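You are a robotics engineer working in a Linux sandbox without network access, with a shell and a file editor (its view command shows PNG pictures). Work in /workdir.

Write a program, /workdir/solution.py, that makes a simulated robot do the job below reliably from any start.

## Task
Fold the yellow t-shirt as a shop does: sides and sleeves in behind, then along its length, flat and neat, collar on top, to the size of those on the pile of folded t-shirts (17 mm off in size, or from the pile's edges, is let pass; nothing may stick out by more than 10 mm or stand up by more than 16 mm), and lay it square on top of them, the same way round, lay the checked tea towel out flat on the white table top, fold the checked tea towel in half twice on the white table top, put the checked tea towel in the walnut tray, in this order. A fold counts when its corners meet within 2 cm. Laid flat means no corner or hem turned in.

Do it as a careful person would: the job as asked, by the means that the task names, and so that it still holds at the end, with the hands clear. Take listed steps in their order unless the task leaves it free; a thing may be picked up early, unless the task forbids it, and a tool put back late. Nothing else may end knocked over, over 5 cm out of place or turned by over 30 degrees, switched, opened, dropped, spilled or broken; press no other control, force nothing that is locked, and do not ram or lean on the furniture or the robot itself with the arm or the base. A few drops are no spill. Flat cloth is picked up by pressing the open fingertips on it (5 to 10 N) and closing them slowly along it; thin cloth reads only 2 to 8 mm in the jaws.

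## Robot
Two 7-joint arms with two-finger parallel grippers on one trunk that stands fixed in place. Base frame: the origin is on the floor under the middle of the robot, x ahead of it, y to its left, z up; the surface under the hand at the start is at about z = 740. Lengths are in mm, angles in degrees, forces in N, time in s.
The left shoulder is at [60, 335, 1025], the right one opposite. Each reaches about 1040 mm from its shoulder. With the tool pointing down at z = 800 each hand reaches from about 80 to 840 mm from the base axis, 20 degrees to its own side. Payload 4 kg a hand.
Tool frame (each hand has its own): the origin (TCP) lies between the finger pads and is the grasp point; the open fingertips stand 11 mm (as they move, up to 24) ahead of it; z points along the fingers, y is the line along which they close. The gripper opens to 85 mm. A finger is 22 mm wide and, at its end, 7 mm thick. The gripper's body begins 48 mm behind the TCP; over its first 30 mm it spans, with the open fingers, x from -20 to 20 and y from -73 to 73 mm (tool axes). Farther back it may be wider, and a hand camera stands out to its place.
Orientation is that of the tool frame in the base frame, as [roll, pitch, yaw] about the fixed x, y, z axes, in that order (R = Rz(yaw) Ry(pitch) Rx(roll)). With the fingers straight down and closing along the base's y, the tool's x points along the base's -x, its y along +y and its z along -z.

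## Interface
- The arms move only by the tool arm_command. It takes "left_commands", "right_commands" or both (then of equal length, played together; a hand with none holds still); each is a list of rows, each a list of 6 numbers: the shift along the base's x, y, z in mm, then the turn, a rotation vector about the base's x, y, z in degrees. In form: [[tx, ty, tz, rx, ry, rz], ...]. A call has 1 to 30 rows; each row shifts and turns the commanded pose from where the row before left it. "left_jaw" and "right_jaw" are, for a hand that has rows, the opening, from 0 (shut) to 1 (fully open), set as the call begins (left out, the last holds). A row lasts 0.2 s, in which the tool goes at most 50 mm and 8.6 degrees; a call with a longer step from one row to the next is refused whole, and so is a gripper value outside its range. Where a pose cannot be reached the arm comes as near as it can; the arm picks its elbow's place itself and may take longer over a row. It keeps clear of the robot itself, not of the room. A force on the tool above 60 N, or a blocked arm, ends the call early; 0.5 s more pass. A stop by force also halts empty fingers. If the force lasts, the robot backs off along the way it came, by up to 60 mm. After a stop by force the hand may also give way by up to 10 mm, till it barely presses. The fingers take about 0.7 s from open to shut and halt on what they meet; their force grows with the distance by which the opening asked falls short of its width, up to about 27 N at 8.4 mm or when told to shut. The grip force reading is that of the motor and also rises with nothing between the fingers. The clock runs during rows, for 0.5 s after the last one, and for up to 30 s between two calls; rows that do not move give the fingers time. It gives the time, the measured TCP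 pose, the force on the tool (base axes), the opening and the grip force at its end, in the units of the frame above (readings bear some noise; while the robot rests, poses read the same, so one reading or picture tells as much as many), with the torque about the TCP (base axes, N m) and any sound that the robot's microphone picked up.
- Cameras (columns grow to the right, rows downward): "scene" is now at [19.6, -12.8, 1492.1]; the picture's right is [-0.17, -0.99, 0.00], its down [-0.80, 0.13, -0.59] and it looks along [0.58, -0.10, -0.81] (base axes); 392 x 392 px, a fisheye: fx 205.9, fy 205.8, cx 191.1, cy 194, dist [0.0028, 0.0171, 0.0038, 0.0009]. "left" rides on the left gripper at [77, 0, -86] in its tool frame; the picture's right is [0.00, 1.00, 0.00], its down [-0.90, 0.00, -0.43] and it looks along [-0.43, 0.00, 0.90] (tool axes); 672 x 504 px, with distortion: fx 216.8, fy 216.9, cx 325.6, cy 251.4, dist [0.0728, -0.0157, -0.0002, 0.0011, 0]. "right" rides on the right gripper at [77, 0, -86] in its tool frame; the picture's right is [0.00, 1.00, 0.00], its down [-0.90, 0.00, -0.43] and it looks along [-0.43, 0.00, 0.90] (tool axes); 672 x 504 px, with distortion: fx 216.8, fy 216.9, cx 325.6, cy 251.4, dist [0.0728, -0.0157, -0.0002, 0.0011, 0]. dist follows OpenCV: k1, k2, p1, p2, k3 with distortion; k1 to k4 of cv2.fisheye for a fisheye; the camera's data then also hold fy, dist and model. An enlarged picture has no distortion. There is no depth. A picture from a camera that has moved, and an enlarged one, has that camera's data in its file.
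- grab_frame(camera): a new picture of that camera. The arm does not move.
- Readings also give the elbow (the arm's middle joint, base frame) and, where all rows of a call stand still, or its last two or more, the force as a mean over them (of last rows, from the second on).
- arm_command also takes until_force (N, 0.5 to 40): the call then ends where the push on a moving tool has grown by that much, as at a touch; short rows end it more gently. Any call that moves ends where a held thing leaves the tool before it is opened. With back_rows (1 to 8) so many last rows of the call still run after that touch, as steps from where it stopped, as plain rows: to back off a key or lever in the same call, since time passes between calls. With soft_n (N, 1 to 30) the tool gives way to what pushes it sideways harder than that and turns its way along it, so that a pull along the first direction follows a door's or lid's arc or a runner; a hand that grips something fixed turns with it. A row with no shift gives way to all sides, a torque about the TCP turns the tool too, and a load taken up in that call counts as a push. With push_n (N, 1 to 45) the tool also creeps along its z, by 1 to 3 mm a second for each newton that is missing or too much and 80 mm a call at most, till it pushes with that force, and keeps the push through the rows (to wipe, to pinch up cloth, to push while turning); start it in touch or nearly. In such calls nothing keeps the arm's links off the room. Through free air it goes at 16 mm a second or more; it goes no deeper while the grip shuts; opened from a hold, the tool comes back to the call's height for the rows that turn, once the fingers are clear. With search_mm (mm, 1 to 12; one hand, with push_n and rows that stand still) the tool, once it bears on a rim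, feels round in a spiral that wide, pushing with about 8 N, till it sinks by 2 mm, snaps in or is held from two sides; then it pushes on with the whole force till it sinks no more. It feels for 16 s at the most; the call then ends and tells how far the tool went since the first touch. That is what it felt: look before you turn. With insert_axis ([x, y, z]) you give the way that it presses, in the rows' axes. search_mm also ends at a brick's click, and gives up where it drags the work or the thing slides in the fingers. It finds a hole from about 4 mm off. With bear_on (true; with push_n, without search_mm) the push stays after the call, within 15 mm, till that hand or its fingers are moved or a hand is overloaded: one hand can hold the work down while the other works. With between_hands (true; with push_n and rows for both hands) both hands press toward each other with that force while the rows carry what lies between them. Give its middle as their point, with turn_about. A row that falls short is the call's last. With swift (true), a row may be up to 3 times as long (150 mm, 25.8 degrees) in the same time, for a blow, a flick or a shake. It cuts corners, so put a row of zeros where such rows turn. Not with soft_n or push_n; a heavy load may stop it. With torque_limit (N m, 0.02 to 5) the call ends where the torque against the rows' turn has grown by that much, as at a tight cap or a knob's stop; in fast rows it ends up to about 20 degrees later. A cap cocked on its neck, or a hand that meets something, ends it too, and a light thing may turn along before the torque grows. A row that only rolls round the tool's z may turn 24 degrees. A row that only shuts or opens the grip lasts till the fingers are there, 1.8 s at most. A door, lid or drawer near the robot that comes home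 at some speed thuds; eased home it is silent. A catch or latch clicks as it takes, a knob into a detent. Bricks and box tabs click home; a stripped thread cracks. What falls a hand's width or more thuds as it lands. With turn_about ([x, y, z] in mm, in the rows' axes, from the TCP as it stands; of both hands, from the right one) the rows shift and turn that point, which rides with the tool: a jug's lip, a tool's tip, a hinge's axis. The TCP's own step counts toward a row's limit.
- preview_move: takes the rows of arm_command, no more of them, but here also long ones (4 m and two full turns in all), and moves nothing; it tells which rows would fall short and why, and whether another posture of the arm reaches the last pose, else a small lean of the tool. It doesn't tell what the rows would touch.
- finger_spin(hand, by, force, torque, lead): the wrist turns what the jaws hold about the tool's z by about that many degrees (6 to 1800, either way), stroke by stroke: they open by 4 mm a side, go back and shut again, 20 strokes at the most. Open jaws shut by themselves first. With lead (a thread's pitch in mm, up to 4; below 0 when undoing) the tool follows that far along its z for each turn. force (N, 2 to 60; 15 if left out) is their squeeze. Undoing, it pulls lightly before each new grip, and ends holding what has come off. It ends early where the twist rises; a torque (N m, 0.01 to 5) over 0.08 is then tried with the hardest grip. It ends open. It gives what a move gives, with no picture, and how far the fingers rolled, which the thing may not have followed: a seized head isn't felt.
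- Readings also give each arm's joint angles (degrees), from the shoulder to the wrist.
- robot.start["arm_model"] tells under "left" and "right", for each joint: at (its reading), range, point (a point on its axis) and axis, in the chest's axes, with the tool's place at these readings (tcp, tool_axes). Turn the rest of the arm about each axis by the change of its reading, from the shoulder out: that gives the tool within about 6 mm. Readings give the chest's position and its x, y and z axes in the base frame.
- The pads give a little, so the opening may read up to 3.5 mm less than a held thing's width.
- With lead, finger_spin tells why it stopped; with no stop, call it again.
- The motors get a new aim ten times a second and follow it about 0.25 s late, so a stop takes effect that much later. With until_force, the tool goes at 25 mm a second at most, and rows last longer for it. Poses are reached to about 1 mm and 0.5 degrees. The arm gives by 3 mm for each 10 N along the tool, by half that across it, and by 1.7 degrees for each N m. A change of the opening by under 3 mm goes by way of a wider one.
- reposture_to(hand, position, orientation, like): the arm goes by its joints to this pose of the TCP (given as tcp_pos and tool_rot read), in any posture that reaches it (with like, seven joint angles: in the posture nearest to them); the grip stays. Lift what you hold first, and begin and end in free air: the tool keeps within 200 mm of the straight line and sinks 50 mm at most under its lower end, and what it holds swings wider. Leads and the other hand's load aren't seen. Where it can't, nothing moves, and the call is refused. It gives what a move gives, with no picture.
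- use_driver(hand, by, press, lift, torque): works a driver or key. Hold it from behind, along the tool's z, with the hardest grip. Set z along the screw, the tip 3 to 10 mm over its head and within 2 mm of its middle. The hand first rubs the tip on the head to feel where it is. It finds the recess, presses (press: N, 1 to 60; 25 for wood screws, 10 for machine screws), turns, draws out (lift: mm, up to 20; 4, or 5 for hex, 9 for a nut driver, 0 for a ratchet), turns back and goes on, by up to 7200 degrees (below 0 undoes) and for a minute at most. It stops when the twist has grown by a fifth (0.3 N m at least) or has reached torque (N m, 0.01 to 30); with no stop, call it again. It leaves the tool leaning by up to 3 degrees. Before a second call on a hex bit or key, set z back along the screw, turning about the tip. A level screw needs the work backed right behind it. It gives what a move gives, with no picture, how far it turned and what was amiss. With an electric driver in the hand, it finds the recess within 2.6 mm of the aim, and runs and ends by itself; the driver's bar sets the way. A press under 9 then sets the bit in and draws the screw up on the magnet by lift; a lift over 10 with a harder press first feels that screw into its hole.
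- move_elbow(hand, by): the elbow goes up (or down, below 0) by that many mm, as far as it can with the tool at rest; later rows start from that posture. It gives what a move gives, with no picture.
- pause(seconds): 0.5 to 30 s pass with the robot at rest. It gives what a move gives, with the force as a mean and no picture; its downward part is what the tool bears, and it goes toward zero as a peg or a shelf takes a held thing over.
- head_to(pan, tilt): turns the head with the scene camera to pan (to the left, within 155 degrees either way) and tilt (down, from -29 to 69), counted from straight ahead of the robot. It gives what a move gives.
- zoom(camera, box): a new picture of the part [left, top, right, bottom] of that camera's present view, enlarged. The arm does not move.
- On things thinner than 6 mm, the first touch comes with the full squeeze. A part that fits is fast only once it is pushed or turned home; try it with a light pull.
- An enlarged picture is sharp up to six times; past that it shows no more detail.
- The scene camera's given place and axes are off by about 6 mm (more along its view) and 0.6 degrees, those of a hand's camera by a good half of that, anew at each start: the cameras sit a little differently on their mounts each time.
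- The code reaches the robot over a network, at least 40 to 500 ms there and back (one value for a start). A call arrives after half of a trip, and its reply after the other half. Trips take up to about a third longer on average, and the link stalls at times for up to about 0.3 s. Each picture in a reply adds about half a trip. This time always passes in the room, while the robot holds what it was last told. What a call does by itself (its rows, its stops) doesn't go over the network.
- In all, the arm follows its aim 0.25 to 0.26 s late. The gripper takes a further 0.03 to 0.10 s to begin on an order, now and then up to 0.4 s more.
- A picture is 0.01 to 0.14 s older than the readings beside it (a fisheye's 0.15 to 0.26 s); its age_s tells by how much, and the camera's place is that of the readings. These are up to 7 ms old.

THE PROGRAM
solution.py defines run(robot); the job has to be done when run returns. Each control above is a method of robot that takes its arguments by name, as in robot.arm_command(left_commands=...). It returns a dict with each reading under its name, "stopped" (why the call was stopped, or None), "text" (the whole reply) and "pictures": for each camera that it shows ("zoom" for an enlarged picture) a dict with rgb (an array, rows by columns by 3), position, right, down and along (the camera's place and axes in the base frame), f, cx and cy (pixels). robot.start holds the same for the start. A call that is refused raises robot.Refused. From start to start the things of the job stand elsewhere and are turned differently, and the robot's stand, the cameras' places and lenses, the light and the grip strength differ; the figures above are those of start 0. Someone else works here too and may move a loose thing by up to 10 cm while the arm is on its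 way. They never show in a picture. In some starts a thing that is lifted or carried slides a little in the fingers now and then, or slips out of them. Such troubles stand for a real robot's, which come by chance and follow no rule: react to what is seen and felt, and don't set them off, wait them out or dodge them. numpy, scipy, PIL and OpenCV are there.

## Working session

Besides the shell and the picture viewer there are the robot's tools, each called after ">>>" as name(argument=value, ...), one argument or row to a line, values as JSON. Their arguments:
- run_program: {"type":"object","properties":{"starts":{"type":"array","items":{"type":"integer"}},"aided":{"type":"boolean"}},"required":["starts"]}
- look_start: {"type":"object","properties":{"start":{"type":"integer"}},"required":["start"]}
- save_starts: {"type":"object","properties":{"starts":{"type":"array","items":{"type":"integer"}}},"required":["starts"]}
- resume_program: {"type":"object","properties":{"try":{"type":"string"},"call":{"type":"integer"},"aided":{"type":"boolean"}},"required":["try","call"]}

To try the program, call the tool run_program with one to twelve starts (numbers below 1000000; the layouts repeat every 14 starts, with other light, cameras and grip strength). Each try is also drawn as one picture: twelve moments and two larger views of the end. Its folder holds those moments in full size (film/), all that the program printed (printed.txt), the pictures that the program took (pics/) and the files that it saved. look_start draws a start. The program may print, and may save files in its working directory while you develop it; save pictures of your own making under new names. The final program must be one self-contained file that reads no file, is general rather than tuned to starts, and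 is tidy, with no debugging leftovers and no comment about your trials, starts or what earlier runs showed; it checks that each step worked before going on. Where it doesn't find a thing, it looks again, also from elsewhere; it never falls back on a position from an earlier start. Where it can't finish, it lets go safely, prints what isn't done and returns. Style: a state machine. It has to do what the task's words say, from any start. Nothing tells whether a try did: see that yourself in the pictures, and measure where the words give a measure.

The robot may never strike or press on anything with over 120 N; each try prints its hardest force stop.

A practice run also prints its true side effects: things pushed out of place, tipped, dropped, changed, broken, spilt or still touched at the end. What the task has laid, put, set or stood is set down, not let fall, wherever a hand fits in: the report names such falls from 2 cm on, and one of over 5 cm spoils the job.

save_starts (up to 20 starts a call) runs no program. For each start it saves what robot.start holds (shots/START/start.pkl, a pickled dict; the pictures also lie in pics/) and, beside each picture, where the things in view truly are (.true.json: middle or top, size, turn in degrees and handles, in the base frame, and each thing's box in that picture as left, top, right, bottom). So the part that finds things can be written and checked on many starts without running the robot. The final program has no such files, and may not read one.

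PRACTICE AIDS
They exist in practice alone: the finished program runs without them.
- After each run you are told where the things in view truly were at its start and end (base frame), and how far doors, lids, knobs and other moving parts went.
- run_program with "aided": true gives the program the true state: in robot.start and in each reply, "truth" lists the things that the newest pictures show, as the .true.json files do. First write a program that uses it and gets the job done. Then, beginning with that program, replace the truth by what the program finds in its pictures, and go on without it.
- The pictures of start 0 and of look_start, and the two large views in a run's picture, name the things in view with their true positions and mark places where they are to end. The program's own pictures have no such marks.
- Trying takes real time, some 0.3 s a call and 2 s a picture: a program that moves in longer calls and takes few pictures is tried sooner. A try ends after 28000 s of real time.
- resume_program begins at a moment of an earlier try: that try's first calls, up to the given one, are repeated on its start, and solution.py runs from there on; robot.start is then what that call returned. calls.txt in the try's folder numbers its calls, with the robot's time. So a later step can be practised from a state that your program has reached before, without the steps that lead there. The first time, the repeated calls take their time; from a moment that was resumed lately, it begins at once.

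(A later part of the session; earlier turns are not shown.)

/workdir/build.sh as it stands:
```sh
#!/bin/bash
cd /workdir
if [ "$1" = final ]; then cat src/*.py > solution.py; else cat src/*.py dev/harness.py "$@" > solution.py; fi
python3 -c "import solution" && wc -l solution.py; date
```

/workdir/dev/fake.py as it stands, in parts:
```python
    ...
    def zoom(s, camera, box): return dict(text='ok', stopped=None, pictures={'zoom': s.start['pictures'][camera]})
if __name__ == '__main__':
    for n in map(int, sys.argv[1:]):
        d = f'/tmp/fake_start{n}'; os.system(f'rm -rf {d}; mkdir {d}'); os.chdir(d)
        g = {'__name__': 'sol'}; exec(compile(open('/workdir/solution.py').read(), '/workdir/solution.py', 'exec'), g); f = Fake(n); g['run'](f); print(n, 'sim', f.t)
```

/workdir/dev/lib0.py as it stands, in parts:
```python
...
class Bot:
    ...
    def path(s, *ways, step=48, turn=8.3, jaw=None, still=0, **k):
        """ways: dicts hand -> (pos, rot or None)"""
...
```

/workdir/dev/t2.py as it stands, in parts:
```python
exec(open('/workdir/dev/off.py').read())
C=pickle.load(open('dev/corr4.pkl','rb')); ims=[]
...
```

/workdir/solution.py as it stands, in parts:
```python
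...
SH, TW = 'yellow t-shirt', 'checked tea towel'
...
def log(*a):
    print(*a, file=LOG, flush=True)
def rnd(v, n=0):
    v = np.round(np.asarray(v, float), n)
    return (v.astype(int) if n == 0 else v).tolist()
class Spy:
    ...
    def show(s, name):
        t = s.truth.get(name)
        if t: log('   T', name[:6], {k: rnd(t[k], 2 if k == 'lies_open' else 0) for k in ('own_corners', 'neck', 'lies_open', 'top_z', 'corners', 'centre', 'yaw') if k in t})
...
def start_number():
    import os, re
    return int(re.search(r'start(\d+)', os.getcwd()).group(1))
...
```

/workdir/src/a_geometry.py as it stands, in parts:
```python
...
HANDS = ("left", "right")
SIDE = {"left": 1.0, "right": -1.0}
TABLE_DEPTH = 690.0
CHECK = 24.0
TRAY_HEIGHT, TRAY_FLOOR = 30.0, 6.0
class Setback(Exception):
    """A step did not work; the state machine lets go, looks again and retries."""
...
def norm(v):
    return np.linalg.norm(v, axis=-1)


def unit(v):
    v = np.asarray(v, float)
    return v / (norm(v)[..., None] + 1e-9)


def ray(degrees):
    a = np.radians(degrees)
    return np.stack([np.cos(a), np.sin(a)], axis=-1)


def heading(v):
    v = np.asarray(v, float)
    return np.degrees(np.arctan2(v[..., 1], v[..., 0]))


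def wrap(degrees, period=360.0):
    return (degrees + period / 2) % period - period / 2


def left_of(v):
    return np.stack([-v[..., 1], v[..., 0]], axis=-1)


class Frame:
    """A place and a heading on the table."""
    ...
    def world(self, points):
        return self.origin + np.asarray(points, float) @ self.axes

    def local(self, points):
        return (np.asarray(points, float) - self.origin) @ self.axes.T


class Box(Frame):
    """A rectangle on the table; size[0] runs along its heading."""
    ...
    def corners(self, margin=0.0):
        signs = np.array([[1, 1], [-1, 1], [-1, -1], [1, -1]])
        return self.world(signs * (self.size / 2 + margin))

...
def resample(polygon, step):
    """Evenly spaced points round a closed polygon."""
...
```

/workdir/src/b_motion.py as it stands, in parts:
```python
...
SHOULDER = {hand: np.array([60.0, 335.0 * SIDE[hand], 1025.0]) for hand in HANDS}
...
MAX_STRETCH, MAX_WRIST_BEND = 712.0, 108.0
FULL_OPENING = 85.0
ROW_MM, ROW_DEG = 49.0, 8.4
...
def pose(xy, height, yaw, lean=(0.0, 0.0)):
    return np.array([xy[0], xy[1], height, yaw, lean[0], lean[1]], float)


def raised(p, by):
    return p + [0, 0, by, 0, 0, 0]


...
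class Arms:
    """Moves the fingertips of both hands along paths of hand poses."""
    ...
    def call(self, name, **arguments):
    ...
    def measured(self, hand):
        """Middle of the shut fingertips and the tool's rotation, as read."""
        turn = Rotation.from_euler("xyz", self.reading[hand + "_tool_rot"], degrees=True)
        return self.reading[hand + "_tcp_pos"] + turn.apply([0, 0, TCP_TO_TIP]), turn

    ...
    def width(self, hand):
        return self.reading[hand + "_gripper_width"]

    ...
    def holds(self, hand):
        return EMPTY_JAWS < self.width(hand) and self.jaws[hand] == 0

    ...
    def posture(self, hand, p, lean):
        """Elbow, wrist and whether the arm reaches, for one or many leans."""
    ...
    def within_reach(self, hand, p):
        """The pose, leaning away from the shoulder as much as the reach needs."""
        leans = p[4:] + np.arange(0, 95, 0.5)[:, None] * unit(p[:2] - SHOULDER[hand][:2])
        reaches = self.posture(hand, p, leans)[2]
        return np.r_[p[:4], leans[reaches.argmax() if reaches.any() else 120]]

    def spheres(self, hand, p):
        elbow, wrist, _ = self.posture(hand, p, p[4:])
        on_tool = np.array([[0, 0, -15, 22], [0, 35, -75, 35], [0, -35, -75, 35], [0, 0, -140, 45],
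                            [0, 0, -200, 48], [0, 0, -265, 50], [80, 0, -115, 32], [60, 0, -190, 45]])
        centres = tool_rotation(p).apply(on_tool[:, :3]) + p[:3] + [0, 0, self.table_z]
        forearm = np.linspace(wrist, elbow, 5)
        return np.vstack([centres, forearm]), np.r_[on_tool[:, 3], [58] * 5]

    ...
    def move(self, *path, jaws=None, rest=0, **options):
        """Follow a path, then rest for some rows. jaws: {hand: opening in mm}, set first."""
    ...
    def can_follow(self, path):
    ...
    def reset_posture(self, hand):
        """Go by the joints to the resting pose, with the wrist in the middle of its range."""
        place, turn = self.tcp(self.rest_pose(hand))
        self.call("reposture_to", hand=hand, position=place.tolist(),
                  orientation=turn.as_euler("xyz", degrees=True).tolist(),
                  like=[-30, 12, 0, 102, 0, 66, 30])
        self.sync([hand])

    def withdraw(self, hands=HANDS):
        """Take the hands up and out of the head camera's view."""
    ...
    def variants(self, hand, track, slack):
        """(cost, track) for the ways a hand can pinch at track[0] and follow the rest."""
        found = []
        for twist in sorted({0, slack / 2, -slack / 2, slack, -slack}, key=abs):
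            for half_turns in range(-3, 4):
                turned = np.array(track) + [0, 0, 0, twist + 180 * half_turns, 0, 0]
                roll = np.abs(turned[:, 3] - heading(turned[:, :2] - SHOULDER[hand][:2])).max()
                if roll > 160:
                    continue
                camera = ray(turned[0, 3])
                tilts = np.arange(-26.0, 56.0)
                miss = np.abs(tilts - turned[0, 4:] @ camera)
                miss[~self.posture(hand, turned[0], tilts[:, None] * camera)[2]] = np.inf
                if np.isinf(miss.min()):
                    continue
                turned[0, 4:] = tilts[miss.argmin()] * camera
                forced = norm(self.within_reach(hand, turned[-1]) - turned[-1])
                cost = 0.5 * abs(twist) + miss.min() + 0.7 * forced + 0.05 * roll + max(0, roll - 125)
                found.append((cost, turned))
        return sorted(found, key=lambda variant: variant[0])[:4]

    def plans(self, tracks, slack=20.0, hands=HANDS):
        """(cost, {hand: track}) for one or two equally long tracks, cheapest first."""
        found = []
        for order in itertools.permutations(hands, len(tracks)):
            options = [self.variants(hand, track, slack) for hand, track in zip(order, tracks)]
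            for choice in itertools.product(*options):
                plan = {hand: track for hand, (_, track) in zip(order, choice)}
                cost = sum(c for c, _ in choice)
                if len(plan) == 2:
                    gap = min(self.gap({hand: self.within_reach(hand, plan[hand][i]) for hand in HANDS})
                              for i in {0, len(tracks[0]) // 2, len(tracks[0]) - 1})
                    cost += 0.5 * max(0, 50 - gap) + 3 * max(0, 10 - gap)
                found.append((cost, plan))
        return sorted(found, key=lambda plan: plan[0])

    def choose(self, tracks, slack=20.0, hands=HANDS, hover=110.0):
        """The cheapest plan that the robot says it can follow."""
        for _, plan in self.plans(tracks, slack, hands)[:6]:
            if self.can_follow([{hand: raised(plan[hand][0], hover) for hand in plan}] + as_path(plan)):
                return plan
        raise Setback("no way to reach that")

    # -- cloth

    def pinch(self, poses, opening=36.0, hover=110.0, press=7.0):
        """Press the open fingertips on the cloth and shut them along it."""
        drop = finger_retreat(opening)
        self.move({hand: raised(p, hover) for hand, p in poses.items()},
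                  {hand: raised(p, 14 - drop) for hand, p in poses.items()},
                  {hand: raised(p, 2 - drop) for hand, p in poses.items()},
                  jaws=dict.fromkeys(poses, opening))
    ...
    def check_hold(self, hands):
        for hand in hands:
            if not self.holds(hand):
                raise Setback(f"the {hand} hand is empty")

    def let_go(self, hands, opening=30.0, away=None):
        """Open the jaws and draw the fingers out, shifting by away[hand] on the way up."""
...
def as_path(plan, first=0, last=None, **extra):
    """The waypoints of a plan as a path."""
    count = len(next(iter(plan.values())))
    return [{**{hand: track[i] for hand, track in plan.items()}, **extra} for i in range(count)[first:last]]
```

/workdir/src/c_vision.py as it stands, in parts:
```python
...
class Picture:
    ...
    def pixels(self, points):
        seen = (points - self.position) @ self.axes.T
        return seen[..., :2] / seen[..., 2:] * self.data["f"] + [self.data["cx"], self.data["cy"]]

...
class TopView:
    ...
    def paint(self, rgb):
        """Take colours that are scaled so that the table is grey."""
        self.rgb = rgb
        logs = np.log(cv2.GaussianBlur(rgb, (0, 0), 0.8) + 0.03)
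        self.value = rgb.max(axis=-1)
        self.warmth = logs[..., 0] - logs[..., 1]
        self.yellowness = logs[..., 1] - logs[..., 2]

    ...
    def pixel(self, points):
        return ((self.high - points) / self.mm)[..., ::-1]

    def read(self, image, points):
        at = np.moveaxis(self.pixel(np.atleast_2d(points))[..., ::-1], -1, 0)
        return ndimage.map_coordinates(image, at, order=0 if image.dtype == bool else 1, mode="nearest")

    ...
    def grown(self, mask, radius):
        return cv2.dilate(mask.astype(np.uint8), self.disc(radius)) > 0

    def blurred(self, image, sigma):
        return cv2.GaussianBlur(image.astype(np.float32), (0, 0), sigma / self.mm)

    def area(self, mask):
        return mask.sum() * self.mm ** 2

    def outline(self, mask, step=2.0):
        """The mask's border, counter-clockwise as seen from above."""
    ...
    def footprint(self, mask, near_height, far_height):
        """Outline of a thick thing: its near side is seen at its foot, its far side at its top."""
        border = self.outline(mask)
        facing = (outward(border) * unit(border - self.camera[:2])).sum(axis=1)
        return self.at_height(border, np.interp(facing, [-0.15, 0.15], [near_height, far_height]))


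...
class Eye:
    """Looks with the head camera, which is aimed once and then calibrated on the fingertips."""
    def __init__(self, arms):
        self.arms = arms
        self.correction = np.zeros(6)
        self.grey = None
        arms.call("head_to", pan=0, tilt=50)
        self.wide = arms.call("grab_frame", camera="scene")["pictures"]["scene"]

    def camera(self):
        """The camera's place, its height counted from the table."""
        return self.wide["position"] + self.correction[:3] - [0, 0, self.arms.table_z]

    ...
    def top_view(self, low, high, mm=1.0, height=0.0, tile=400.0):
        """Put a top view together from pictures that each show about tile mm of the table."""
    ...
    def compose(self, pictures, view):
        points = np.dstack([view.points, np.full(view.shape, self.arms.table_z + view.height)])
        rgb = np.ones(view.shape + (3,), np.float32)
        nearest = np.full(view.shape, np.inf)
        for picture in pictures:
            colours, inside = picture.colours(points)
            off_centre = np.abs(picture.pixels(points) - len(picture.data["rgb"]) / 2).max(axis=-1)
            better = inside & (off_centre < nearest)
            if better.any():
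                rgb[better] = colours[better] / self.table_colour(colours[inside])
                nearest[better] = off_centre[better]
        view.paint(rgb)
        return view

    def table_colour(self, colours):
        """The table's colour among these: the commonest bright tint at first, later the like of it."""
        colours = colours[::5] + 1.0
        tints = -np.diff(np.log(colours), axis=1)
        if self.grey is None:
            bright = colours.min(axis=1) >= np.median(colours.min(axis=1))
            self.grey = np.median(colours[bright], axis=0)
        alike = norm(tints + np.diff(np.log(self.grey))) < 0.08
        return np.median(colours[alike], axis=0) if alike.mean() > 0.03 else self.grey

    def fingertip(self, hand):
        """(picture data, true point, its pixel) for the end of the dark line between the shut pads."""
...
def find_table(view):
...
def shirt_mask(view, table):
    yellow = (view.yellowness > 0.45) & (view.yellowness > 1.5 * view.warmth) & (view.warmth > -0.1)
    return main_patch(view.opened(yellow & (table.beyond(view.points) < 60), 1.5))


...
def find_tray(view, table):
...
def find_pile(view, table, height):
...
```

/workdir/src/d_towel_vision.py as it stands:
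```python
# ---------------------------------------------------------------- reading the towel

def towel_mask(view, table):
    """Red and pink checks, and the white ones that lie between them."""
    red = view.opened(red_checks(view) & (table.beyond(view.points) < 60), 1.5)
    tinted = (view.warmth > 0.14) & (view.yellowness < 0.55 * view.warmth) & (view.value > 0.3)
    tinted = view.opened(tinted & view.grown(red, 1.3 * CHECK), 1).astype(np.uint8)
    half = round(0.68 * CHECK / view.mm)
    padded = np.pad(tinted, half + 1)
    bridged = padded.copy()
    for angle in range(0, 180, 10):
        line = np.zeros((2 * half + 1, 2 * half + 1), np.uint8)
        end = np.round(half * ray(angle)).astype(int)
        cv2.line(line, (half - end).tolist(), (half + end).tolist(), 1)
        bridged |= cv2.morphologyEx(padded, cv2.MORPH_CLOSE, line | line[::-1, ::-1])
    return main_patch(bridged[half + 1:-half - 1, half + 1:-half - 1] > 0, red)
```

View /workdir/viz/m.jpg

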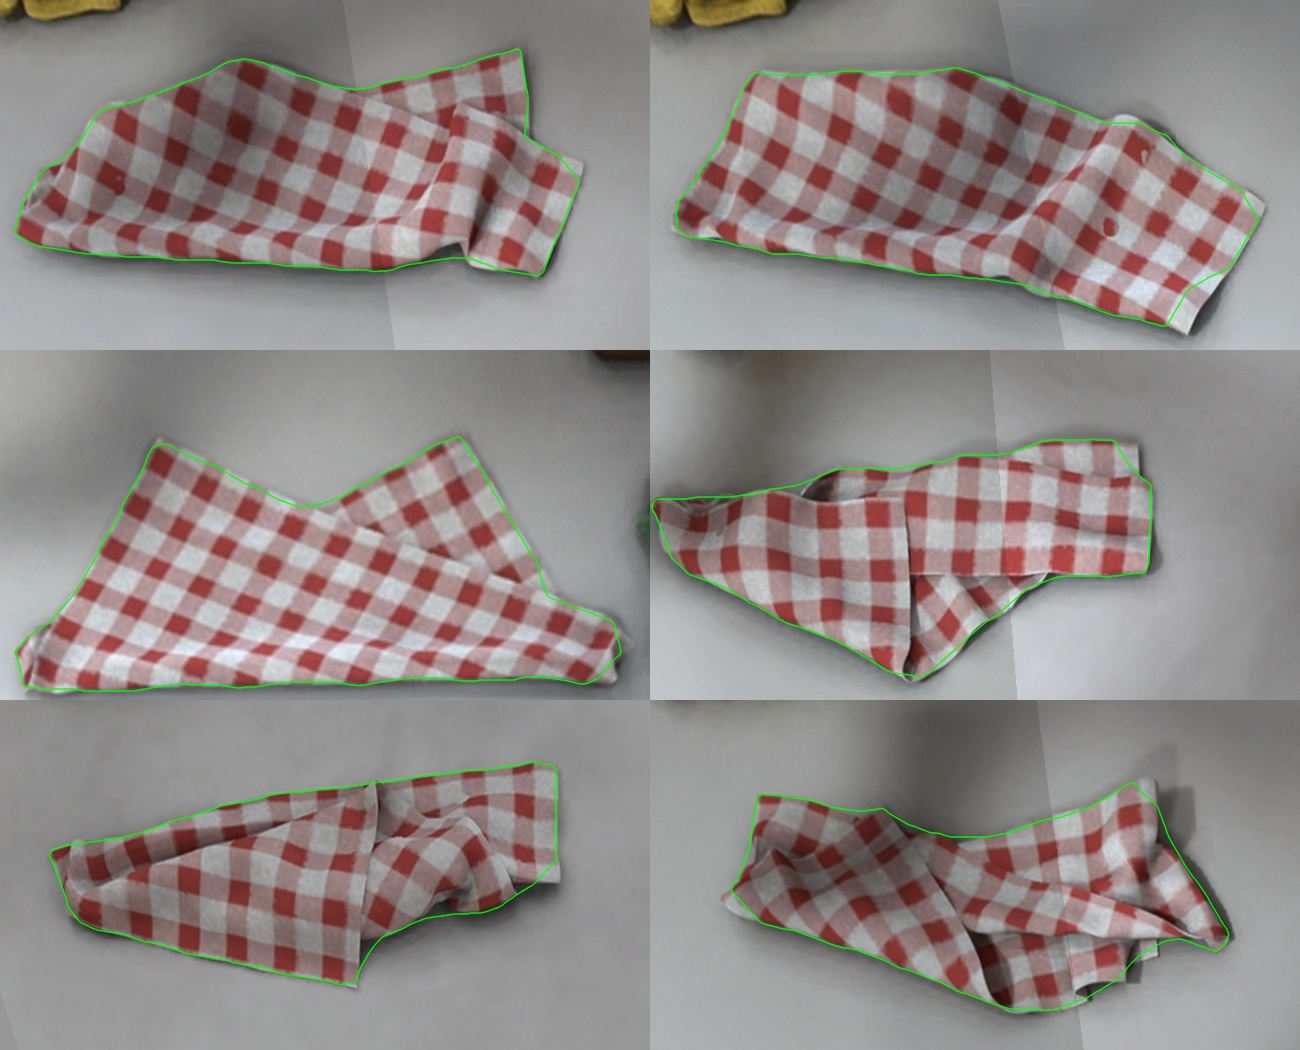

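```bash
cd /workdir; python3 - <<'EOF'
s=open('/workdir/src/c_vision.py').read()
old=s[s.index("        rgb = np.ones(view.shape + (3,), np.float32)"):s.index("    def table_colour")]
s=s.replace(old,'''        rgb = np.zeros(view.shape + (3,), np.float32)
        nearest = np.full(view.shape, np.inf)
        for picture in pictures:
            colours, inside = picture.colours(points)
            off_centre = np.abs(picture.pixels(points) - len(picture.data["rgb"]) / 2).max(axis=-1)
            better = inside & (off_centre < nearest)
            rgb[better], nearest[better] = colours[better], off_centre[better]
        view.paint(rgb / self.table_colour(rgb[np.isfinite(nearest)]).astype(np.float32))
        return view

''')
open('/workdir/src/c_vision.py','w').write(s)
s=open('/workdir/src/a_geometry.py').read()
s=s.replace("CHECK = 24.0","CHECK = 21.0\nTOWEL_SIZE = np.array([420.0, 220.0])")
open('/workdir/src/a_geometry.py','w').write(s)
s=open('/workdir/src/b_motion.py').read()
s=s.replace("tilts = np.arange(-26.0, 56.0)","tilts = np.arange(-MAX_LEAN_BACK, MAX_LEAN + 1)")
s=s.replace("FULL_OPENING = 85.0","MAX_LEAN, MAX_LEAN_BACK = 50.0, 35.0\nFULL_OPENING = 85.0")
s=s.replace('''                forced = norm(self.within_reach(hand, turned[-1]) - turned[-1])
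''','''                too_far_back = np.maximum(0, -MAX_LEAN_BACK - turned[:, 4:] @ camera)
                turned[:, 4:] += too_far_back[:, None] * camera
                forced = norm(self.within_reach(hand, turned[-1]) - turned[-1]) + too_far_back[-1]
''')
s=s.replace("[60, 0, -190, 45]])","[60, 0, -190, 45],\n                            [-40, 0, -105, 28]])")
open('/workdir/src/b_motion.py','w').write(s)
EOF
cat >> src/d_towel_vision.py <<'EOF'
class Cloth:
    """A cloth as it is seen lying on the table."""

    def __init__(self, view, mask, far_height=2.0):
        self.view, self.mask = view, mask
        self.border = view.footprint(mask, 1.0, far_height)
        self.area = cv2.contourArea(self.border.astype(np.float32))
        self.centre = view.points[mask].mean(axis=0)

    def extreme(self, direction):
        return self.border[(self.border @ direction).argmax()]

    def inward(self, point, radius=45.0):
        """Direction from a point of the outline into the cloth."""
        cloth = self.view.points[self.mask]
        near = cloth[norm(cloth - point) < radius]
        return unit((near.mean(axis=0) if len(near) else self.centre) - point)

    def polygon(self, tolerance=5.0):
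        """The outline as few straight sides; cut-off corners are restored."""
        points = list(cv2.approxPolyDP(self.border.astype(np.float32), tolerance, True)[:, 0].astype(float))
        while len(points) > 4:
            sides = np.roll(points, -1, axis=0) - points
            turns = wrap(heading(sides) - np.roll(heading(sides), 1))
            both = turns + np.roll(turns, -1)
            cut = (norm(sides) < 1.6 * CHECK) & (both > 0) & (both < 125) & (np.minimum(turns, both - turns) > 0)
            if abs(turns).min() < 14:
                del points[abs(turns).argmin()]
            elif cut.any():
                i = np.where(cut, norm(sides), np.inf).argmin()
                after = (i + 1) % len(points)
                reach = np.linalg.solve(np.c_[sides[i - 1], sides[after]], sides[i])[0]
                points[i] = points[i] + reach * sides[i - 1]
                del points[after]
            else:
                break
        return np.array(points)


class Towel(Cloth):
    """Its hems run with the checks, so they can be told from most folds."""

    def __init__(self, view, mask):
        super().__init__(view, mask)
        down, right = np.gradient(view.blurred(np.sqrt(np.clip(view.warmth, 0.02, 1)), 1.5))
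        slope = (down + 1j * right) * ~view.grown(~mask, 4)
        weave = slope ** 4 / (abs(slope) ** 2 + 1e-12)
        self.weave = [view.blurred(part, 3) for part in (weave.real, weave.imag, abs(weave))]
        self.corners = self.polygon()
        self.sides = np.roll(self.corners, -1, axis=0) - self.corners
        self.turns = wrap(heading(self.sides) - np.roll(heading(self.sides), 1))
        self.hem_like = np.array([self.with_checks(*side) for side in zip(self.corners, self.sides)])
        self.corner_like = np.array([self.corner_likeness(i) for i in range(len(self.corners))])

    def with_checks(self, start, side):
        """1 where the checks just inside a side run along it, 0 where they run askew."""
        strip = start + np.linspace(0, 1, 40)[:, None, None] * side
        strip = strip + np.arange(4, 30, 3)[:, None] * left_of(unit(side))
        real, imaginary, total = (self.view.read(part, strip).sum() for part in self.weave)
        return max(0.0, np.array([real, imaginary]) @ ray(4 * heading(side)) / (total + 1e-9))

    def corner_likeness(self, i):
        before, after = (side * min(1, 55 / norm(side)) for side in (self.sides[i - 1], self.sides[i]))
        checks = min(self.with_checks(self.corners[i] - before, before), self.with_checks(self.corners[i], after))
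        return checks * np.exp(-((self.turns[i] - 90) / 25) ** 2) * min(norm(before), norm(after), 45) / 45


EOF
cat > src/f_handling.py <<'EOF'
# ---------------------------------------------------------------- handling cloth and tray

class Bench:
    """The table, what stands on it, and the handling that shirt and towel share."""

    ZONE_HALF_WIDTH = 255.0

    def __init__(self, arms):
        self.arms = arms
        self.eye = Eye(arms)
        self.table = self.tray = self.pile = self.zone = None
        self.pile_height = 40.0
        self.cloth_borders = {}

    # -- looking

    def calibrate(self):
        sightings = []
        for x in (430, 650):
            spots = {hand: np.array([x, 190 * SIDE[hand]]) for hand in HANDS}
            self.arms.move({hand: pose(spot, 120, heading(spot - self.eye.camera()[:2]))
                            for hand, spot in spots.items()}, jaws=dict.fromkeys(HANDS, 0), rest=3)
            sightings += [self.eye.fingertip(hand) for hand in HANDS]
        sightings = [sighting for sighting in sightings if sighting]
        if len(sightings) < 3:
            raise Setback("the head camera does not make out the fingertips")
        self.eye.calibrate(sightings)

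    def close_view(self, border, margin=45.0, tile=330.0):
        return self.eye.top_view(border.min(axis=0) - margin, border.max(axis=0) + margin, tile=tile)

    def survey(self):
        """Find the table and all that is on it."""
        self.arms.withdraw()
        view = self.eye.top_view((290, -900), (1100, 900), mm=2, tile=650)
        self.table = self.table or find_table(view)
        masks = {"shirt": shirt_mask(view, self.table), "towel": towel_mask(view, self.table)}
        self.cloth_borders = {name: view.outline(mask, 12) for name, mask in masks.items()
                              if view.area(mask) > 4e3}
        self.tray = find_tray(view, self.table)
        return view

    def look(self, name):
        """(top view, mask) of the shirt or the towel, close up."""
        self.arms.withdraw()
        mask_of = shirt_mask if name == "shirt" else towel_mask
        view = self.eye.top_view(*self.zone.corners(70)[[2, 0]], mm=2, tile=800)
        mask = mask_of(view, self.table)
        if view.area(mask) < 4e3 or mask[:, :8].any() or mask[:, -8:].any():
            view = self.eye.top_view(*self.table.corners(70)[[2, 0]], mm=2, tile=700)
            mask = mask_of(view, self.table)
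        if view.area(mask) >= 4e3:
            view = self.close_view(view.outline(mask), 25)
            mask = mask_of(view, self.table)
        if view.area(mask) < 4e3:
            raise Setback(f"the {name} is not in view")
        self.cloth_borders[name] = view.outline(mask, 12)
        return view, mask

    def choose_zone(self):
        """The strip of table to work on: before the robot, clear of the pile, with room beside it."""
        pile, table = self.pile.corners(12)[:, 1], self.table
        ys = np.arange(-300.0, 301.0, 5.0)
        on_pile = np.minimum(ys - pile.min(), pile.max() - ys) + self.ZONE_HALF_WIDTH
        cramped = abs(ys - table.origin[1]) + 460 - table.size[1] / 2
        y = ys[np.argmin(abs(ys) + 20 * np.maximum(0, on_pile) + 3 * np.maximum(0, cramped))]
        self.zone = Box((table.origin[0], y), 0, (table.size[0], 2 * self.ZONE_HALF_WIDTH))

    def spot(self, depth, aside=0.0):
        """A point of the working strip, counted from the middle of its near edge."""
        return self.zone.world([depth - self.zone.size[0] / 2, aside])

    # -- the tray

    def tray_room(self, places):
        """Free room round the tray at each of these [x, y, heading]."""
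        obstacles = np.vstack([resample(self.pile.corners(12), 20), *self.cloth_borders.values()])
        half = self.tray.size / 2 + 4
        along = ray(places[:, 2])
        offsets = obstacles - places[:, None, :2]
        apart = np.maximum(abs((offsets * along[:, None]).sum(axis=-1)) - half[0],
                           abs((offsets * left_of(along)[:, None]).sum(axis=-1)) - half[1])
        to_edges = self.table.size / 2 - abs(places[:, :2] - self.table.origin) - self.tray_extent(places)
        return np.minimum(apart.min(axis=1), to_edges.min(axis=1))

    def tray_extent(self, places):
        along = abs(ray(places[:, 2]))
        return along * (self.tray.size[0] / 2 + 4) + along[:, ::-1] * (self.tray.size[1] / 2 + 4)

    def tray_places(self, step=20):
        """Places on the table for the tray, as [x, y, heading]."""
        low, high = self.table.corners(-110)[[2, 0]]
        axes = (np.arange(low[0], high[0], step), np.arange(low[1], high[1], step),
                self.tray.angle + np.arange(-90, 91, 15))
        return np.stack(np.meshgrid(*axes), axis=-1).reshape(-1, 3)

    def tray_route(self, goal):
        """The shortest free way to slide the tray to a place, straight or with one bend."""
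        start = np.r_[self.tray.origin, self.tray.angle]
        needed = min(12, *(self.tray_room(np.array([start, goal])) - 3))
        bends = self.tray_places(50)
        bends = np.vstack([(start + goal) / 2, bends[self.tray_room(bends) > needed]])
        lengths = norm(bends - start) + norm(bends - goal)
        for bend in bends[np.argsort(lengths)[:400]]:
            route = np.vstack([np.linspace(start, bend, 13), np.linspace(bend, goal, 13)[1:]])
            if self.tray_room(route).min() > needed:
                return route[::4]
        return None

    def tray_grips(self, route):
        """(cost, plan) for each way that one hand can hold a rim all along the route."""
        found = []
        for hand, rim, flip, tilt in itertools.product(HANDS, range(4), (90, -90), (0, 15, 30, 42)):
            spots = route[:, :2] + (self.tray.size[rim % 2] / 2) * ray(route[:, 2] + 90 * rim)
            yaws = route[:, 2] + 90 * rim + flip
            rolls = yaws - heading(spots - SHOULDER[hand][:2])
            unwind = wrap(rolls.mean()) - rolls.mean()
            track = np.array([pose(spot, TRAY_FLOOR + 5, yaw + unwind, tilt * ray(yaw))
                              for spot, yaw in zip(spots, yaws)])
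            roll = abs(rolls + unwind).max()
            if roll < 150 and all(self.arms.posture(hand, p, p[4:])[2] for p in track):
                found.append((tilt + 0.1 * roll + 8 * (rim % 2 == 0), {hand: track}))
        return sorted(found, key=lambda grip: grip[0])

    def slide_tray(self, goals):
        """Take the tray by its rim and slide it to the first of the goals that can be reached."""
        arms = self.arms
        for goal in goals:
            route = self.tray_route(goal)
            for _, plan in self.tray_grips(route)[:3] if route is not None else []:
                (hand, track), = plan.items()
                if not arms.can_follow([{hand: raised(track[0], 110)}] + as_path(plan)):
                    continue
                arms.move({hand: raised(track[0], 110)}, {hand: raised(track[0], 35)}, jaws={hand: 40})
                arms.move({hand: track[0], "step": 12})
                arms.move(jaws={hand: 0}, rest=1)
                arms.check_hold([hand])
                arms.move(*as_path({hand: raised(track, 2)}, step=35), {hand: track[-1]})
                arms.move(jaws={hand: 36}, rest=1)
                arms.move({hand: raised(track[-1], 90)})
                return
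        raise Setback("no way to move the tray")

    # -- cloth

    def shift_heap(self, start, goal):
        """Take a heap of cloth by its middle and slide it aside."""
        arms = self.arms
        plan = arms.choose([[pose(start, 6, 0), pose(start, 20, 0), pose(goal, 20, 0), pose(goal, 12, 0)]], 90)
        (hand, track), = plan.items()
        arms.move({hand: raised(track[0], 140)}, {hand: raised(track[0], 30)}, {hand: track[0], "step": 15},
                  jaws={hand: 75})
        arms.move(jaws={hand: 0}, rest=1)
        arms.check_hold([hand])
        arms.move(*as_path(plan, 1))
        arms.let_go([hand], 70)

    def draw(self, start, goal, lift=25.0, opening=40.0):
        """Pinch a point of a cloth and draw it along the table."""
        yaw = heading(goal - start)
        track = [pose(start, 2, yaw), pose(start + 0.25 * (goal - start), lift, yaw),
                 pose(start + 0.8 * (goal - start), lift, yaw), pose(goal, 5, yaw)]
        plan = self.arms.choose([track], 90)
        self.arms.pinch(as_path(plan)[0], opening, hover=140)
        self.arms.move(*as_path(plan, 1))
        self.arms.let_go(plan, away=dict.fromkeys(plan, 15 * unit(goal - start)))

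    def trail_out(self, point, yaw, length):
        """Hang a cloth from one point and lay it out long across the working strip."""
        arms = self.arms
        plan = arms.choose([[pose(point, 2, yaw)]], 40)
        (hand, track), = plan.items()
        arms.pinch({hand: track[0]}, 42, hover=140)
        yaw = np.clip(track[0][3], -60, 60)

        def at(aside, height, **extra):
            return {hand: pose(self.spot(200, 35 + SIDE[hand] * aside), height, yaw), **extra}

        arms.move({hand: raised(track[0], 200)}, at(0, length + 60), at(-260, length + 25), rest=4)
        arms.move(at(-170, length - 50, step=35), at(190, 55), at(260, 5, step=30))
        arms.let_go([hand], away={hand: np.array([0, 20 * SIDE[hand]])})

    def lift_and_lay(self, grips, hang, away, opening=40.0, longest=520.0):
        """Hang a cloth from two (point, yaw) grips, stretch it and lay it down trailing.

        hang(span) is how far it hangs. The held edge ends at the near or, with away, the far side.
        """
        arms = self.arms
        grips = sorted(grips, key=lambda grip: -grip[0][1])
        plan = self.choose_lift(grips, away)
        arms.pinch(as_path(plan)[0], opening, hover=130)
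        yaws = {hand: plan[hand][1][3] for hand in HANDS}
        span = norm(plan["left"][1][:2] - plan["right"][1][:2])

        def pair(depth, height, width, **extra):
            return {**{hand: pose(self.spot(depth, SIDE[hand] * width / 2), height, yaws[hand])
                       for hand in HANDS}, **extra}

        depth, high = (200 if away else 400), hang(span) + 50
        arms.move({hand: raised(arms.at[hand], 150) for hand in HANDS}, pair(depth, high, span))
        arms.check_hold(HANDS)
        arms.move(pair(depth, high, longest, step=6), until_force=2.8)
        span = norm(arms.at["left"][:2] - arms.at["right"][:2]) - 3
        self.hung(span)
        length = hang(span)
        sense = 1 if away else -1
        end = 80 + length if away else 80
        arms.move(pair(end - sense * (length + 110), length + 30, span), rest=3)
        arms.move(pair(end - sense * length, length - 45, span, step=36), pair(end - sense * 90, 50, span),
                  pair(end, 4, span, step=30))
        arms.check_hold(HANDS)
        arms.let_go(HANDS, away={hand: np.array([18 * sense, 8 * SIDE[hand]]) for hand in HANDS})

    def hung(self, span):
        pass

    def choose_lift(self, grips, away):
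        """Plan from the two pinches to where the hands hold the cloth side by side."""
        span = max(150, norm(grips[0][0] - grips[1][0]) - 15)
        found = []
        for ordered in (grips, grips[::-1]):
            turn = wrap(90 - heading(ordered[0][0] - ordered[1][0]))
            tracks = [[pose(point, 2, yaw), pose(self.spot(300, SIDE[hand] * span / 2), 200, yaw + turn)]
                      for hand, (point, yaw) in zip(HANDS, ordered)]
            if abs(turn) < 125:
                found += [(cost + 0.4 * abs(turn), plan) for cost, plan in self.arms.plans(tracks, 40, [HANDS])]
        return self.arms.first_workable(found)

    def fold(self, points, crease, lands, *, opening=36.0, short=0.0, tilt=(30.0, 50.0), arch=0.7):
        """Pinch at the points and turn them over the crease, a frame headed the way they go."""
        arms = self.arms
        onward, tracks = crease.axes[0], []
        for point in points:
            radius, aside = crease.local(point) * [-1, 1]
            turn = np.radians([0, 35, 70, 105, 140, 165, 180])
            part = turn / np.pi
            along = -radius * np.cos(turn) - short * part
            along[1:3] += 0.12 * radius
            height = 2 + arch * radius * np.sin(turn) + (lands - 2) * np.sqrt(part)
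            lean = tilt[0] - (tilt[0] + tilt[1]) * np.minimum(1, 1.5 * part)
            tracks.append([pose(crease.world([a, aside]), h, crease.angle, t * onward)
                           for a, h, t in zip(along, height, lean)])
        plan = arms.choose(tracks, 30)
        arms.pinch(as_path(plan)[0], opening)
        arms.move(*as_path(plan, 1, step=36))
        arms.check_hold(plan)
        self.held()
        arms.let_go(plan, away=dict.fromkeys(plan, 35 * onward))

    def held(self):
        pass


EOF
python3 - <<'EOF'
s=open('/workdir/src/b_motion.py').read()
s=s.replace("def plans(self, tracks, slack=20.0, hands=HANDS):","def plans(self, tracks, slack=20.0, orders=None):")
s=s.replace("for order in itertools.permutations(hands, len(tracks)):","for order in orders or itertools.permutations(HANDS, len(tracks)):")
old=s[s.index("    def choose(self"):s.index("    # -- cloth")]
s=s.replace(old,'''    def first_workable(self, plans):
        """The cheapest of the (cost, plan) that the robot says it can follow."""
        for _, plan in sorted(plans, key=lambda plan: plan[0])[:8]:
            if self.can_follow([{hand: raised(plan[hand][0], 110) for hand in plan}] + as_path(plan)):
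                return plan
        raise Setback("no way to reach that")

    def choose(self, tracks, slack=20.0):
        return self.first_workable(self.plans(tracks, slack))

''')
open('/workdir/src/b_motion.py','w').write(s)
EOF
cat > dev/common.py <<'EOF'
class DevBench(Bench):
    name = SH; k = 0
    def hung(self, span):
        log('SPAN', round(span)); A = self.arms
        m = (A.measured('left')[0] + A.measured('right')[0]) / 2
        self.keep(self.eye.picture(np.array([m + [0, -260, 30], m + [0, 260, 30], m + [0, 0, -470]])).data['rgb'][:, :, ::-1], 'hang')
    def held(self):
        p = np.array([self.arms.measured(h)[0] for h in HANDS if self.arms.holds(h)])
        self.keep(self.eye.picture(np.vstack([p + [120, 120, 0], p - [120, 120, 0]])).data['rgb'][:, :, ::-1], 'held')
    def keep(self, im, tag):
        self.k += 1; cv2.imwrite('v%02d_%s_%d.jpg' % (self.k, tag, self.arms.robot.n), im); self.arms.robot.show(self.name)
    def look(self, name):
        self.name = SH if name == 'shirt' else TW
        v, m = super().look(name)
        im = np.clip(v.rgb[:, :, ::-1] * 160, 0, 255).astype(np.uint8).copy()
        if name == 'towel':
            t = Towel(v, m)
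            cv2.polylines(im, [v.pixel(t.corners).astype(np.int32)], True, (0, 255, 0), 1)
            for c, q in zip(t.corners, t.corner_like):
                if q > 0.15: cv2.putText(im, '%.1f' % q, tuple(int(x) for x in v.pixel(c + 22 * t.inward(c)) - [12, -4]), 0, 0.55, (255, 0, 0), 2)
        H = max(im.shape[:2] + (480,)); im = np.pad(im, ((0, H - im.shape[0]), (0, H - im.shape[1]), (0, 0)))
        self.keep(im, name)
        pickle.dump(dict(high=v.high, mm=v.mm, camera=v.camera, rgb=v.rgb.astype(np.float16), table=(self.table.origin, self.table.size), truth=self.arms.robot.truth.get(self.name)), open('v%02d_%s.pkl' % (self.k, name), 'wb'))
        return v, m
    def top(self, xy, z=260, hand=None):
        hand = hand or ('left' if xy[1] > 0 else 'right')
        self.arms.move({hand: pose(np.array(xy) + [-30, 0], z, 0, (25, 0))}, jaws={hand: 85}, rest=1)
        self.keep(self.arms.call('zoom', camera=hand, box=[190, 130, 460, 330])['pictures']['zoom']['rgb'][:, :, ::-1], 'top')

def run(robot):
    robot = Spy(robot)
    try: exp(robot)
    except Exception: log(traceback.format_exc()); print(traceback.format_exc().split('\n')[-2][-100:])

def setup(robot):
    A = Arms(robot)
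    for h in HANDS: A.reset_posture(h)
    B = DevBench(A); B.calibrate(); v = B.survey(); B.pile = find_pile(v, B.table, 42); B.pile_height = 42
    B.pile = find_pile(B.close_view(B.pile.corners(), 60, 420), B.table, 42); B.tray = find_tray(B.close_view(B.tray.corners(), 60, 480), B.table)
    B.choose_zone()
    log('CORR', rnd(B.eye.correction, 3)); log('ZONE', rnd(B.zone.origin), 'table', rnd(B.table.origin), rnd(B.table.size), 'pile', rnd(B.pile.origin), rnd(B.pile.angle, 1), rnd(B.pile.size), 'tray', rnd(B.tray.origin), rnd(B.tray.angle, 1), rnd(B.tray.size))
    for n in ('folded blue t-shirt', 'linen tray'): robot.show(n)
    def inzone(P): return B.ZONE_HALF_WIDTH + B.tray_extent(P)[:, 1] - abs(P[:, 1] - B.zone.origin[1])
    now = np.r_[B.tray.origin, B.tray.angle]
    if inzone(now[None])[0] > 15:
        P = B.tray_places(); P = P[inzone(P) < 30]; P = P[B.tray_room(P) > 15]
        cost = norm(P - now) + 8 * np.maximum(0, inzone(P)) + 4 * np.maximum(0, 45 - B.tray_room(P))
        B.slide_tray(P[np.argsort(cost)[:200:10]]); B.survey(); robot.show('linen tray')
    return A, B
def tried(f, *a, **k):
    try: f(*a, **k); return True
    except Setback as e:
        log('SETBACK', e); B = f.__self__; A = B.arms
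        held = [h for h in HANDS if A.holds(h) and A.at[h][2] > 30]
        if held:
            A.move({h: pose([max(420, A.at[h][0] - A.at[h][2]), A.at[h][1]], 8, A.at[h][3]) for h in HANDS if A.jaws[h] == 0})
        A.let_go([h for h in HANDS if A.jaws[h] == 0] or ['left'], 40); return False
EOF
cat > dev/e3.py <<'EOF'
def towel_step(B, t):
    L = norm(t.sides); q = t.corner_like; q2 = np.roll(q, -1)
    whole = np.exp(-(np.min(abs(L[:, None] - TOWEL_SIZE), axis=1) / 18) ** 2)
    score = np.where((L > 185) & (np.maximum(q, q2) > 0.45), t.hem_like * (q + q2 + 0.2 + 0.5 * whole), 0)
    log('TOWEL area', rnd(t.area / TOWEL_SIZE.prod(), 2), 'L', rnd(L), 'q', rnd(q, 2), 'hem', rnd(t.hem_like, 2), 'score', rnd(score, 2))
    hang = lambda span: 415 if span < 260 else 330 if span < 340 else 215
    if score.max() > 0.45:
        i = score.argmax(); d = unit(t.sides[i]); n = left_of(d)
        ins = [22 if x > 0.45 else 45 for x in (q[i], q2[i])]
        grips = [(t.corners[i] + ins[0] * d + 15 * n, heading(n)), (t.corners[i] + t.sides[i] - ins[1] * d + 15 * n, heading(n))]
        log('ACT edge', i); return tried(B.lift_and_lay, grips, hang, n[0] < 0)
    tips = [i for i in range(len(L)) if t.turns[i] > 35]
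    def grip(i):
        c = t.border[norm(t.border - t.corners[i]).argmin()]; n = t.inward(c); return (c + 20 * n, heading(n))
    i, j = max(itertools.combinations(tips, 2), key=lambda p: norm(t.corners[p[0]] - t.corners[p[1]]) + 120 * (q[p[0]] + q[p[1]]))
    if norm(t.corners[i] - t.corners[j]) > 320:
        log('ACT pair', i, j); return tried(B.lift_and_lay, [grip(i), grip(j)], hang, False)
    i = max(tips, key=lambda i: q[i] + norm(t.corners[i] - t.centre) / 300 + t.turns[i] / 400)
    log('ACT one', i); return tried(B.trail_out, *grip(i), 460)

def exp(robot):
    s = start_number(); A, B = setup(robot)
    if s >= 14:
        for k in range(7):
            t = Towel(*B.look('towel'))
            if t.area > 0.95 * TOWEL_SIZE.prod() and (t.corner_like > 0.5).sum() == 4: break
            towel_step(B, t)
        B.top(t.centre)
        rng = np.random.default_rng(s)
        while time.time() - robot.t0 < 1300:
            t = Towel(*B.look('towel')); good = [i for i in range(len(t.corners)) if t.corner_like[i] > 0.5]
            log('Q', rnd(t.corner_like, 2))
            if len(good) < 3: towel_step(B, t); continue
            good = sorted(rng.permutation(good)[:2]); spec = []; tracks = []
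            opening = int(rng.choice([28, 44])); press = int(rng.choice([5, 9])); rel = rng.choice(['plain', 'iron'])
            for i in good:
                a, b = unit(t.sides[i]), -unit(t.sides[i - 1])
                if rng.random() < 0.5: a, b = b, a
                kind = rng.choice(['across', 'edge', 'edge', 'edgein']); tilt = rng.choice([0, 32]); ins = rng.choice([11, 18])
                p = t.corners[i] + ins * a + (ins if kind != 'edgein' else opening / 2 + 8) * b; n = unit(a + b) if kind == 'across' else a
                tracks.append([pose(p, 2, heading(n), tilt * n), pose(p + 25 * unit(a + b), 70, heading(n), tilt * n), pose(p, 3, heading(n), tilt * n)]); spec.append((str(kind), int(tilt), int(ins), rnd(t.corners[i]), n))
            try:
                plan = A.choose(tracks, 0.1); sp = {h: min(spec, key=lambda x: norm(np.array(x[3]) - plan[h][0][:2])) for h in plan}
                try: A.pinch(as_path(plan)[0], opening, press=press)
                except Setback as e: log('SETBACK', e)
                w0 = {h: A.width(h) for h in plan}
                try: A.move(*as_path(plan, 1, 2), rest=2)
                except Setback as e: log('SETBACK', e)
                for h in plan: log('STUDY', sp[h][:3], 'lean', rnd(norm(plan[h][0][4:])), 'open', opening, 'press', press, rel, 'w', w0[h], A.width(h), 'view', B.k + 1, 'at', sp[h][3])
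                A.move(*as_path(plan, 2, step=25))
                if rel == 'iron':
                    A.move({h: A.at[h] for h in plan}, rest=2, push_n=3); A.move(jaws=dict.fromkeys(plan, opening), rest=1, push_n=3)
                    A.move({h: raised(A.at[h], 80) for h in plan})
                else: A.let_go(plan, away={h: -18 * sp[h][4] for h in plan})
            except Setback as e: log('SETBACK', e); A.let_go(HANDS)
        B.look('towel'); return
    y0 = B.zone.origin[1]; tb = B.cloth_borders['towel']; c = (tb.min(0) + tb.max(0)) / 2 - [12, 0]
    if tb[:, 1].min() < y0 + 200: tried(B.shift_heap, c, np.array([490, c[1] + y0 + 235 - tb[:, 1].min()]))
    def grips(sh, a):
        out = []
        for sign in (1, -1):
            p = sh.extreme(ray(sign * a)); n = sh.inward(p); out.append((p + 22 * n, heading(n) if s % 2 else 0))
        return out
    sh = Cloth(*B.look('shirt')); g = grips(sh, 120)
    if g[1][0][1] > y0 - 20:
        tried(B.draw, g[1][0], np.array([700, y0 - 100])); sh = Cloth(*B.look('shirt'))
    tried(B.lift_and_lay, grips(sh, 120), lambda span: 380, False, 44)
    sh = Cloth(*B.look('shirt'), 8); tried(B.lift_and_lay, grips(sh, 65), lambda span: 350, True, 36)
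    sh = Cloth(*B.look('shirt'), 8); tried(B.lift_and_lay, grips(sh, 135), lambda span: 395, False, 32)
    sh = Cloth(*B.look('shirt'), 6); B.top(sh.centre)
    a, b = sh.extreme(ray(135)), sh.extreme(ray(-135)); F = Frame((a + b) / 2, heading(a - b) - 90)
    tilt = (30, 50) if s not in (5, 6) else (0, 35)
    for sign in (1, -1):
        sh = Cloth(*B.look('shirt'), 6); loc = F.local(sh.border); L = loc[:, 0].max()
        hem = F.world(F.local(sh.extreme(F.axes.T @ [-1, sign])) + [26, -13 * sign])
        tip = sh.extreme(F.axes.T @ [0.3, sign]); tip = tip + 22 * sh.inward(tip)
        tried(B.fold, [hem, tip], Frame(F.world([0, 90 * sign]), F.angle - 90 * sign), 10, tilt=tilt)
    sh = Cloth(*B.look('shirt'), 8); B.top(sh.centre); A.withdraw()
    loc = F.local(sh.border); L = loc[:, 0].max(); log('LENGTH', L)
    tried(B.fold, [F.world([L - 35, 72]), F.world([L - 35, -72])], Frame(F.world([L - 222, 0]), F.angle + 180), 14, opening=44, tilt=tilt)
    sh = Cloth(*B.look('shirt'), 12); B.top(sh.centre, 180); A.withdraw()
EOF
./build.sh dev/common.py dev/e3.py
cat > dev/fake2.py <<'EOF'
# fake robot whose zooms are re-renderings of a saved run's survey (static scene): catches coding errors
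import sys, os, glob, json, cv2, numpy as np
sys.path.insert(0, '/workdir/dev'); from fake import Fake
def lp(f):
    d = {k: (np.array(v) if isinstance(v, list) else v) for k, v in json.load(open(f[:-4] + '.json')).items()}; d['rgb'] = cv2.imread(f)[:, :, ::-1].copy(); return d
class F2(Fake):
    def __init__(s, n, wide, pics):
        super().__init__(n); s.wide = lp(wide); P = [lp(f) for f in pics]
        big = np.zeros((1400, 1400, 3), np.uint8); f = 600
        for p in P:
            k = f / p['f']; M = np.array([[k, 0, 700 - k * p['cx']], [0, k, 700 - k * p['cy']]])
            cv2.warpAffine(p['rgb'], M, (1400, 1400), big, borderMode=cv2.BORDER_TRANSPARENT)
        s.big = dict(P[0], rgb=big, f=f, cx=700, cy=700)
    def grab_frame(s, camera): return dict(text='ok', stopped=None, pictures={camera: s.wide})
    def zoom(s, camera, box): return dict(text='ok', stopped=None, pictures={'zoom': s.big})
n = int(sys.argv[1]); src = '/workdir/runs/' + sys.argv[2]; idx = list(map(int, sys.argv[3:]))
d = f'/tmp/fake_start{n}'; os.system(f'rm -rf {d}; mkdir {d}'); os.chdir(d)
code = open('/workdir/solution.py').read().replace('t0 < 1300', 't0 < 25')
g = {'__name__': 'sol'}; exec(compile(code, '/workdir/solution.py', 'exec'), g)
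g['Bench'].calibrate = lambda s: None
f = F2(n, src + '/c%03d_scene.png' % idx[0], [src + '/c%03d_scene.png' % i for i in idx[1:]]); g['run'](f); print(n, 'sim', f.t)
os.system("grep -v '^[0-9]* [a-z_]* real\\|^   ' log.txt | cut -c1-220 | tail -%s" % os.environ.get('N', 12))
EOF
time python3 dev/fake2.py 1 004_start1 4 5 6 7; time python3 dev/fake2.py 25 004_start11 4 5 6 7 42
```

```text
1181 solution.py
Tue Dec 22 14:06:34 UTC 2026
CORR [0.0, 0.0, 0.0, 0.0, 0.0, 0.0]
ZONE [709, 0] table [709, -37] [690, 1182] pile [493, -405] 95.2 [223, 182] tray [801, -291] 176.9 [267, 195]
SPAN 517
SPAN 517
SPAN 517
SETBACK no way to reach that
SETBACK no way to reach that
LENGTH 242.24572841360876
SETBACK no way to reach that
1 sim 146.10000000000005
Q [0.0, 0.0, 0.0, 0.12, 0.0, 0.0, 0.26, 0.0, 0.0, 0.0, 0.0]
TOWEL area 0.69 L [90, 25, 117, 133, 20, 113, 145, 63, 27, 449, 62] q [0.0, 0.0, 0.0, 0.12, 0.0, 0.0, 0.26, 0.0, 0.0, 0.0, 0.0] hem [0.1, 0.0, 0.16, 0.09, 0.1, 0.22, 0.25, 0.06, 0.0, 0.11, 0.0] score [0.0, 0.0, 0.0, 0.0,
ACT pair 0 8
SPAN 517
Q [0.0, 0.0, 0.0, 0.12, 0.0, 0.0, 0.26, 0.0, 0.0, 0.0, 0.0]
TOWEL area 0.69 L [90, 25, 117, 133, 20, 113, 145, 63, 27, 449, 62] q [0.0, 0.0, 0.0, 0.12, 0.0, 0.0, 0.26, 0.0, 0.0, 0.0, 0.0] hem [0.1, 0.0, 0.16, 0.09, 0.1, 0.22, 0.25, 0.06, 0.0, 0.11, 0.0] score [0.0, 0.0, 0.0, 0.0,
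ACT pair 0 8
SPAN 517
Q [0.0, 0.0, 0.0, 0.12, 0.0, 0.0, 0.26, 0.0, 0.0, 0.0, 0.0]
TOWEL area 0.69 L [90, 25, 117, 133, 20, 113, 145, 63, 27, 449, 62] q [0.0, 0.0, 0.0, 0.12, 0.0, 0.0, 0.26, 0.0, 0.0, 0.0, 0.0] hem [0.1, 0.0, 0.16, 0.09, 0.1, 0.22, 0.25, 0.06, 0.0, 0.11, 0.0] score [0.0, 0.0, 0.0, 0.0,
ACT pair 0 8
SPAN 517
25 sim 1577.9999999999923
real	0m5.073s
user	0m5.137s
sys	0m0.203s

real	0m26.043s
user	0m25.986s
sys	0m0.569s
```

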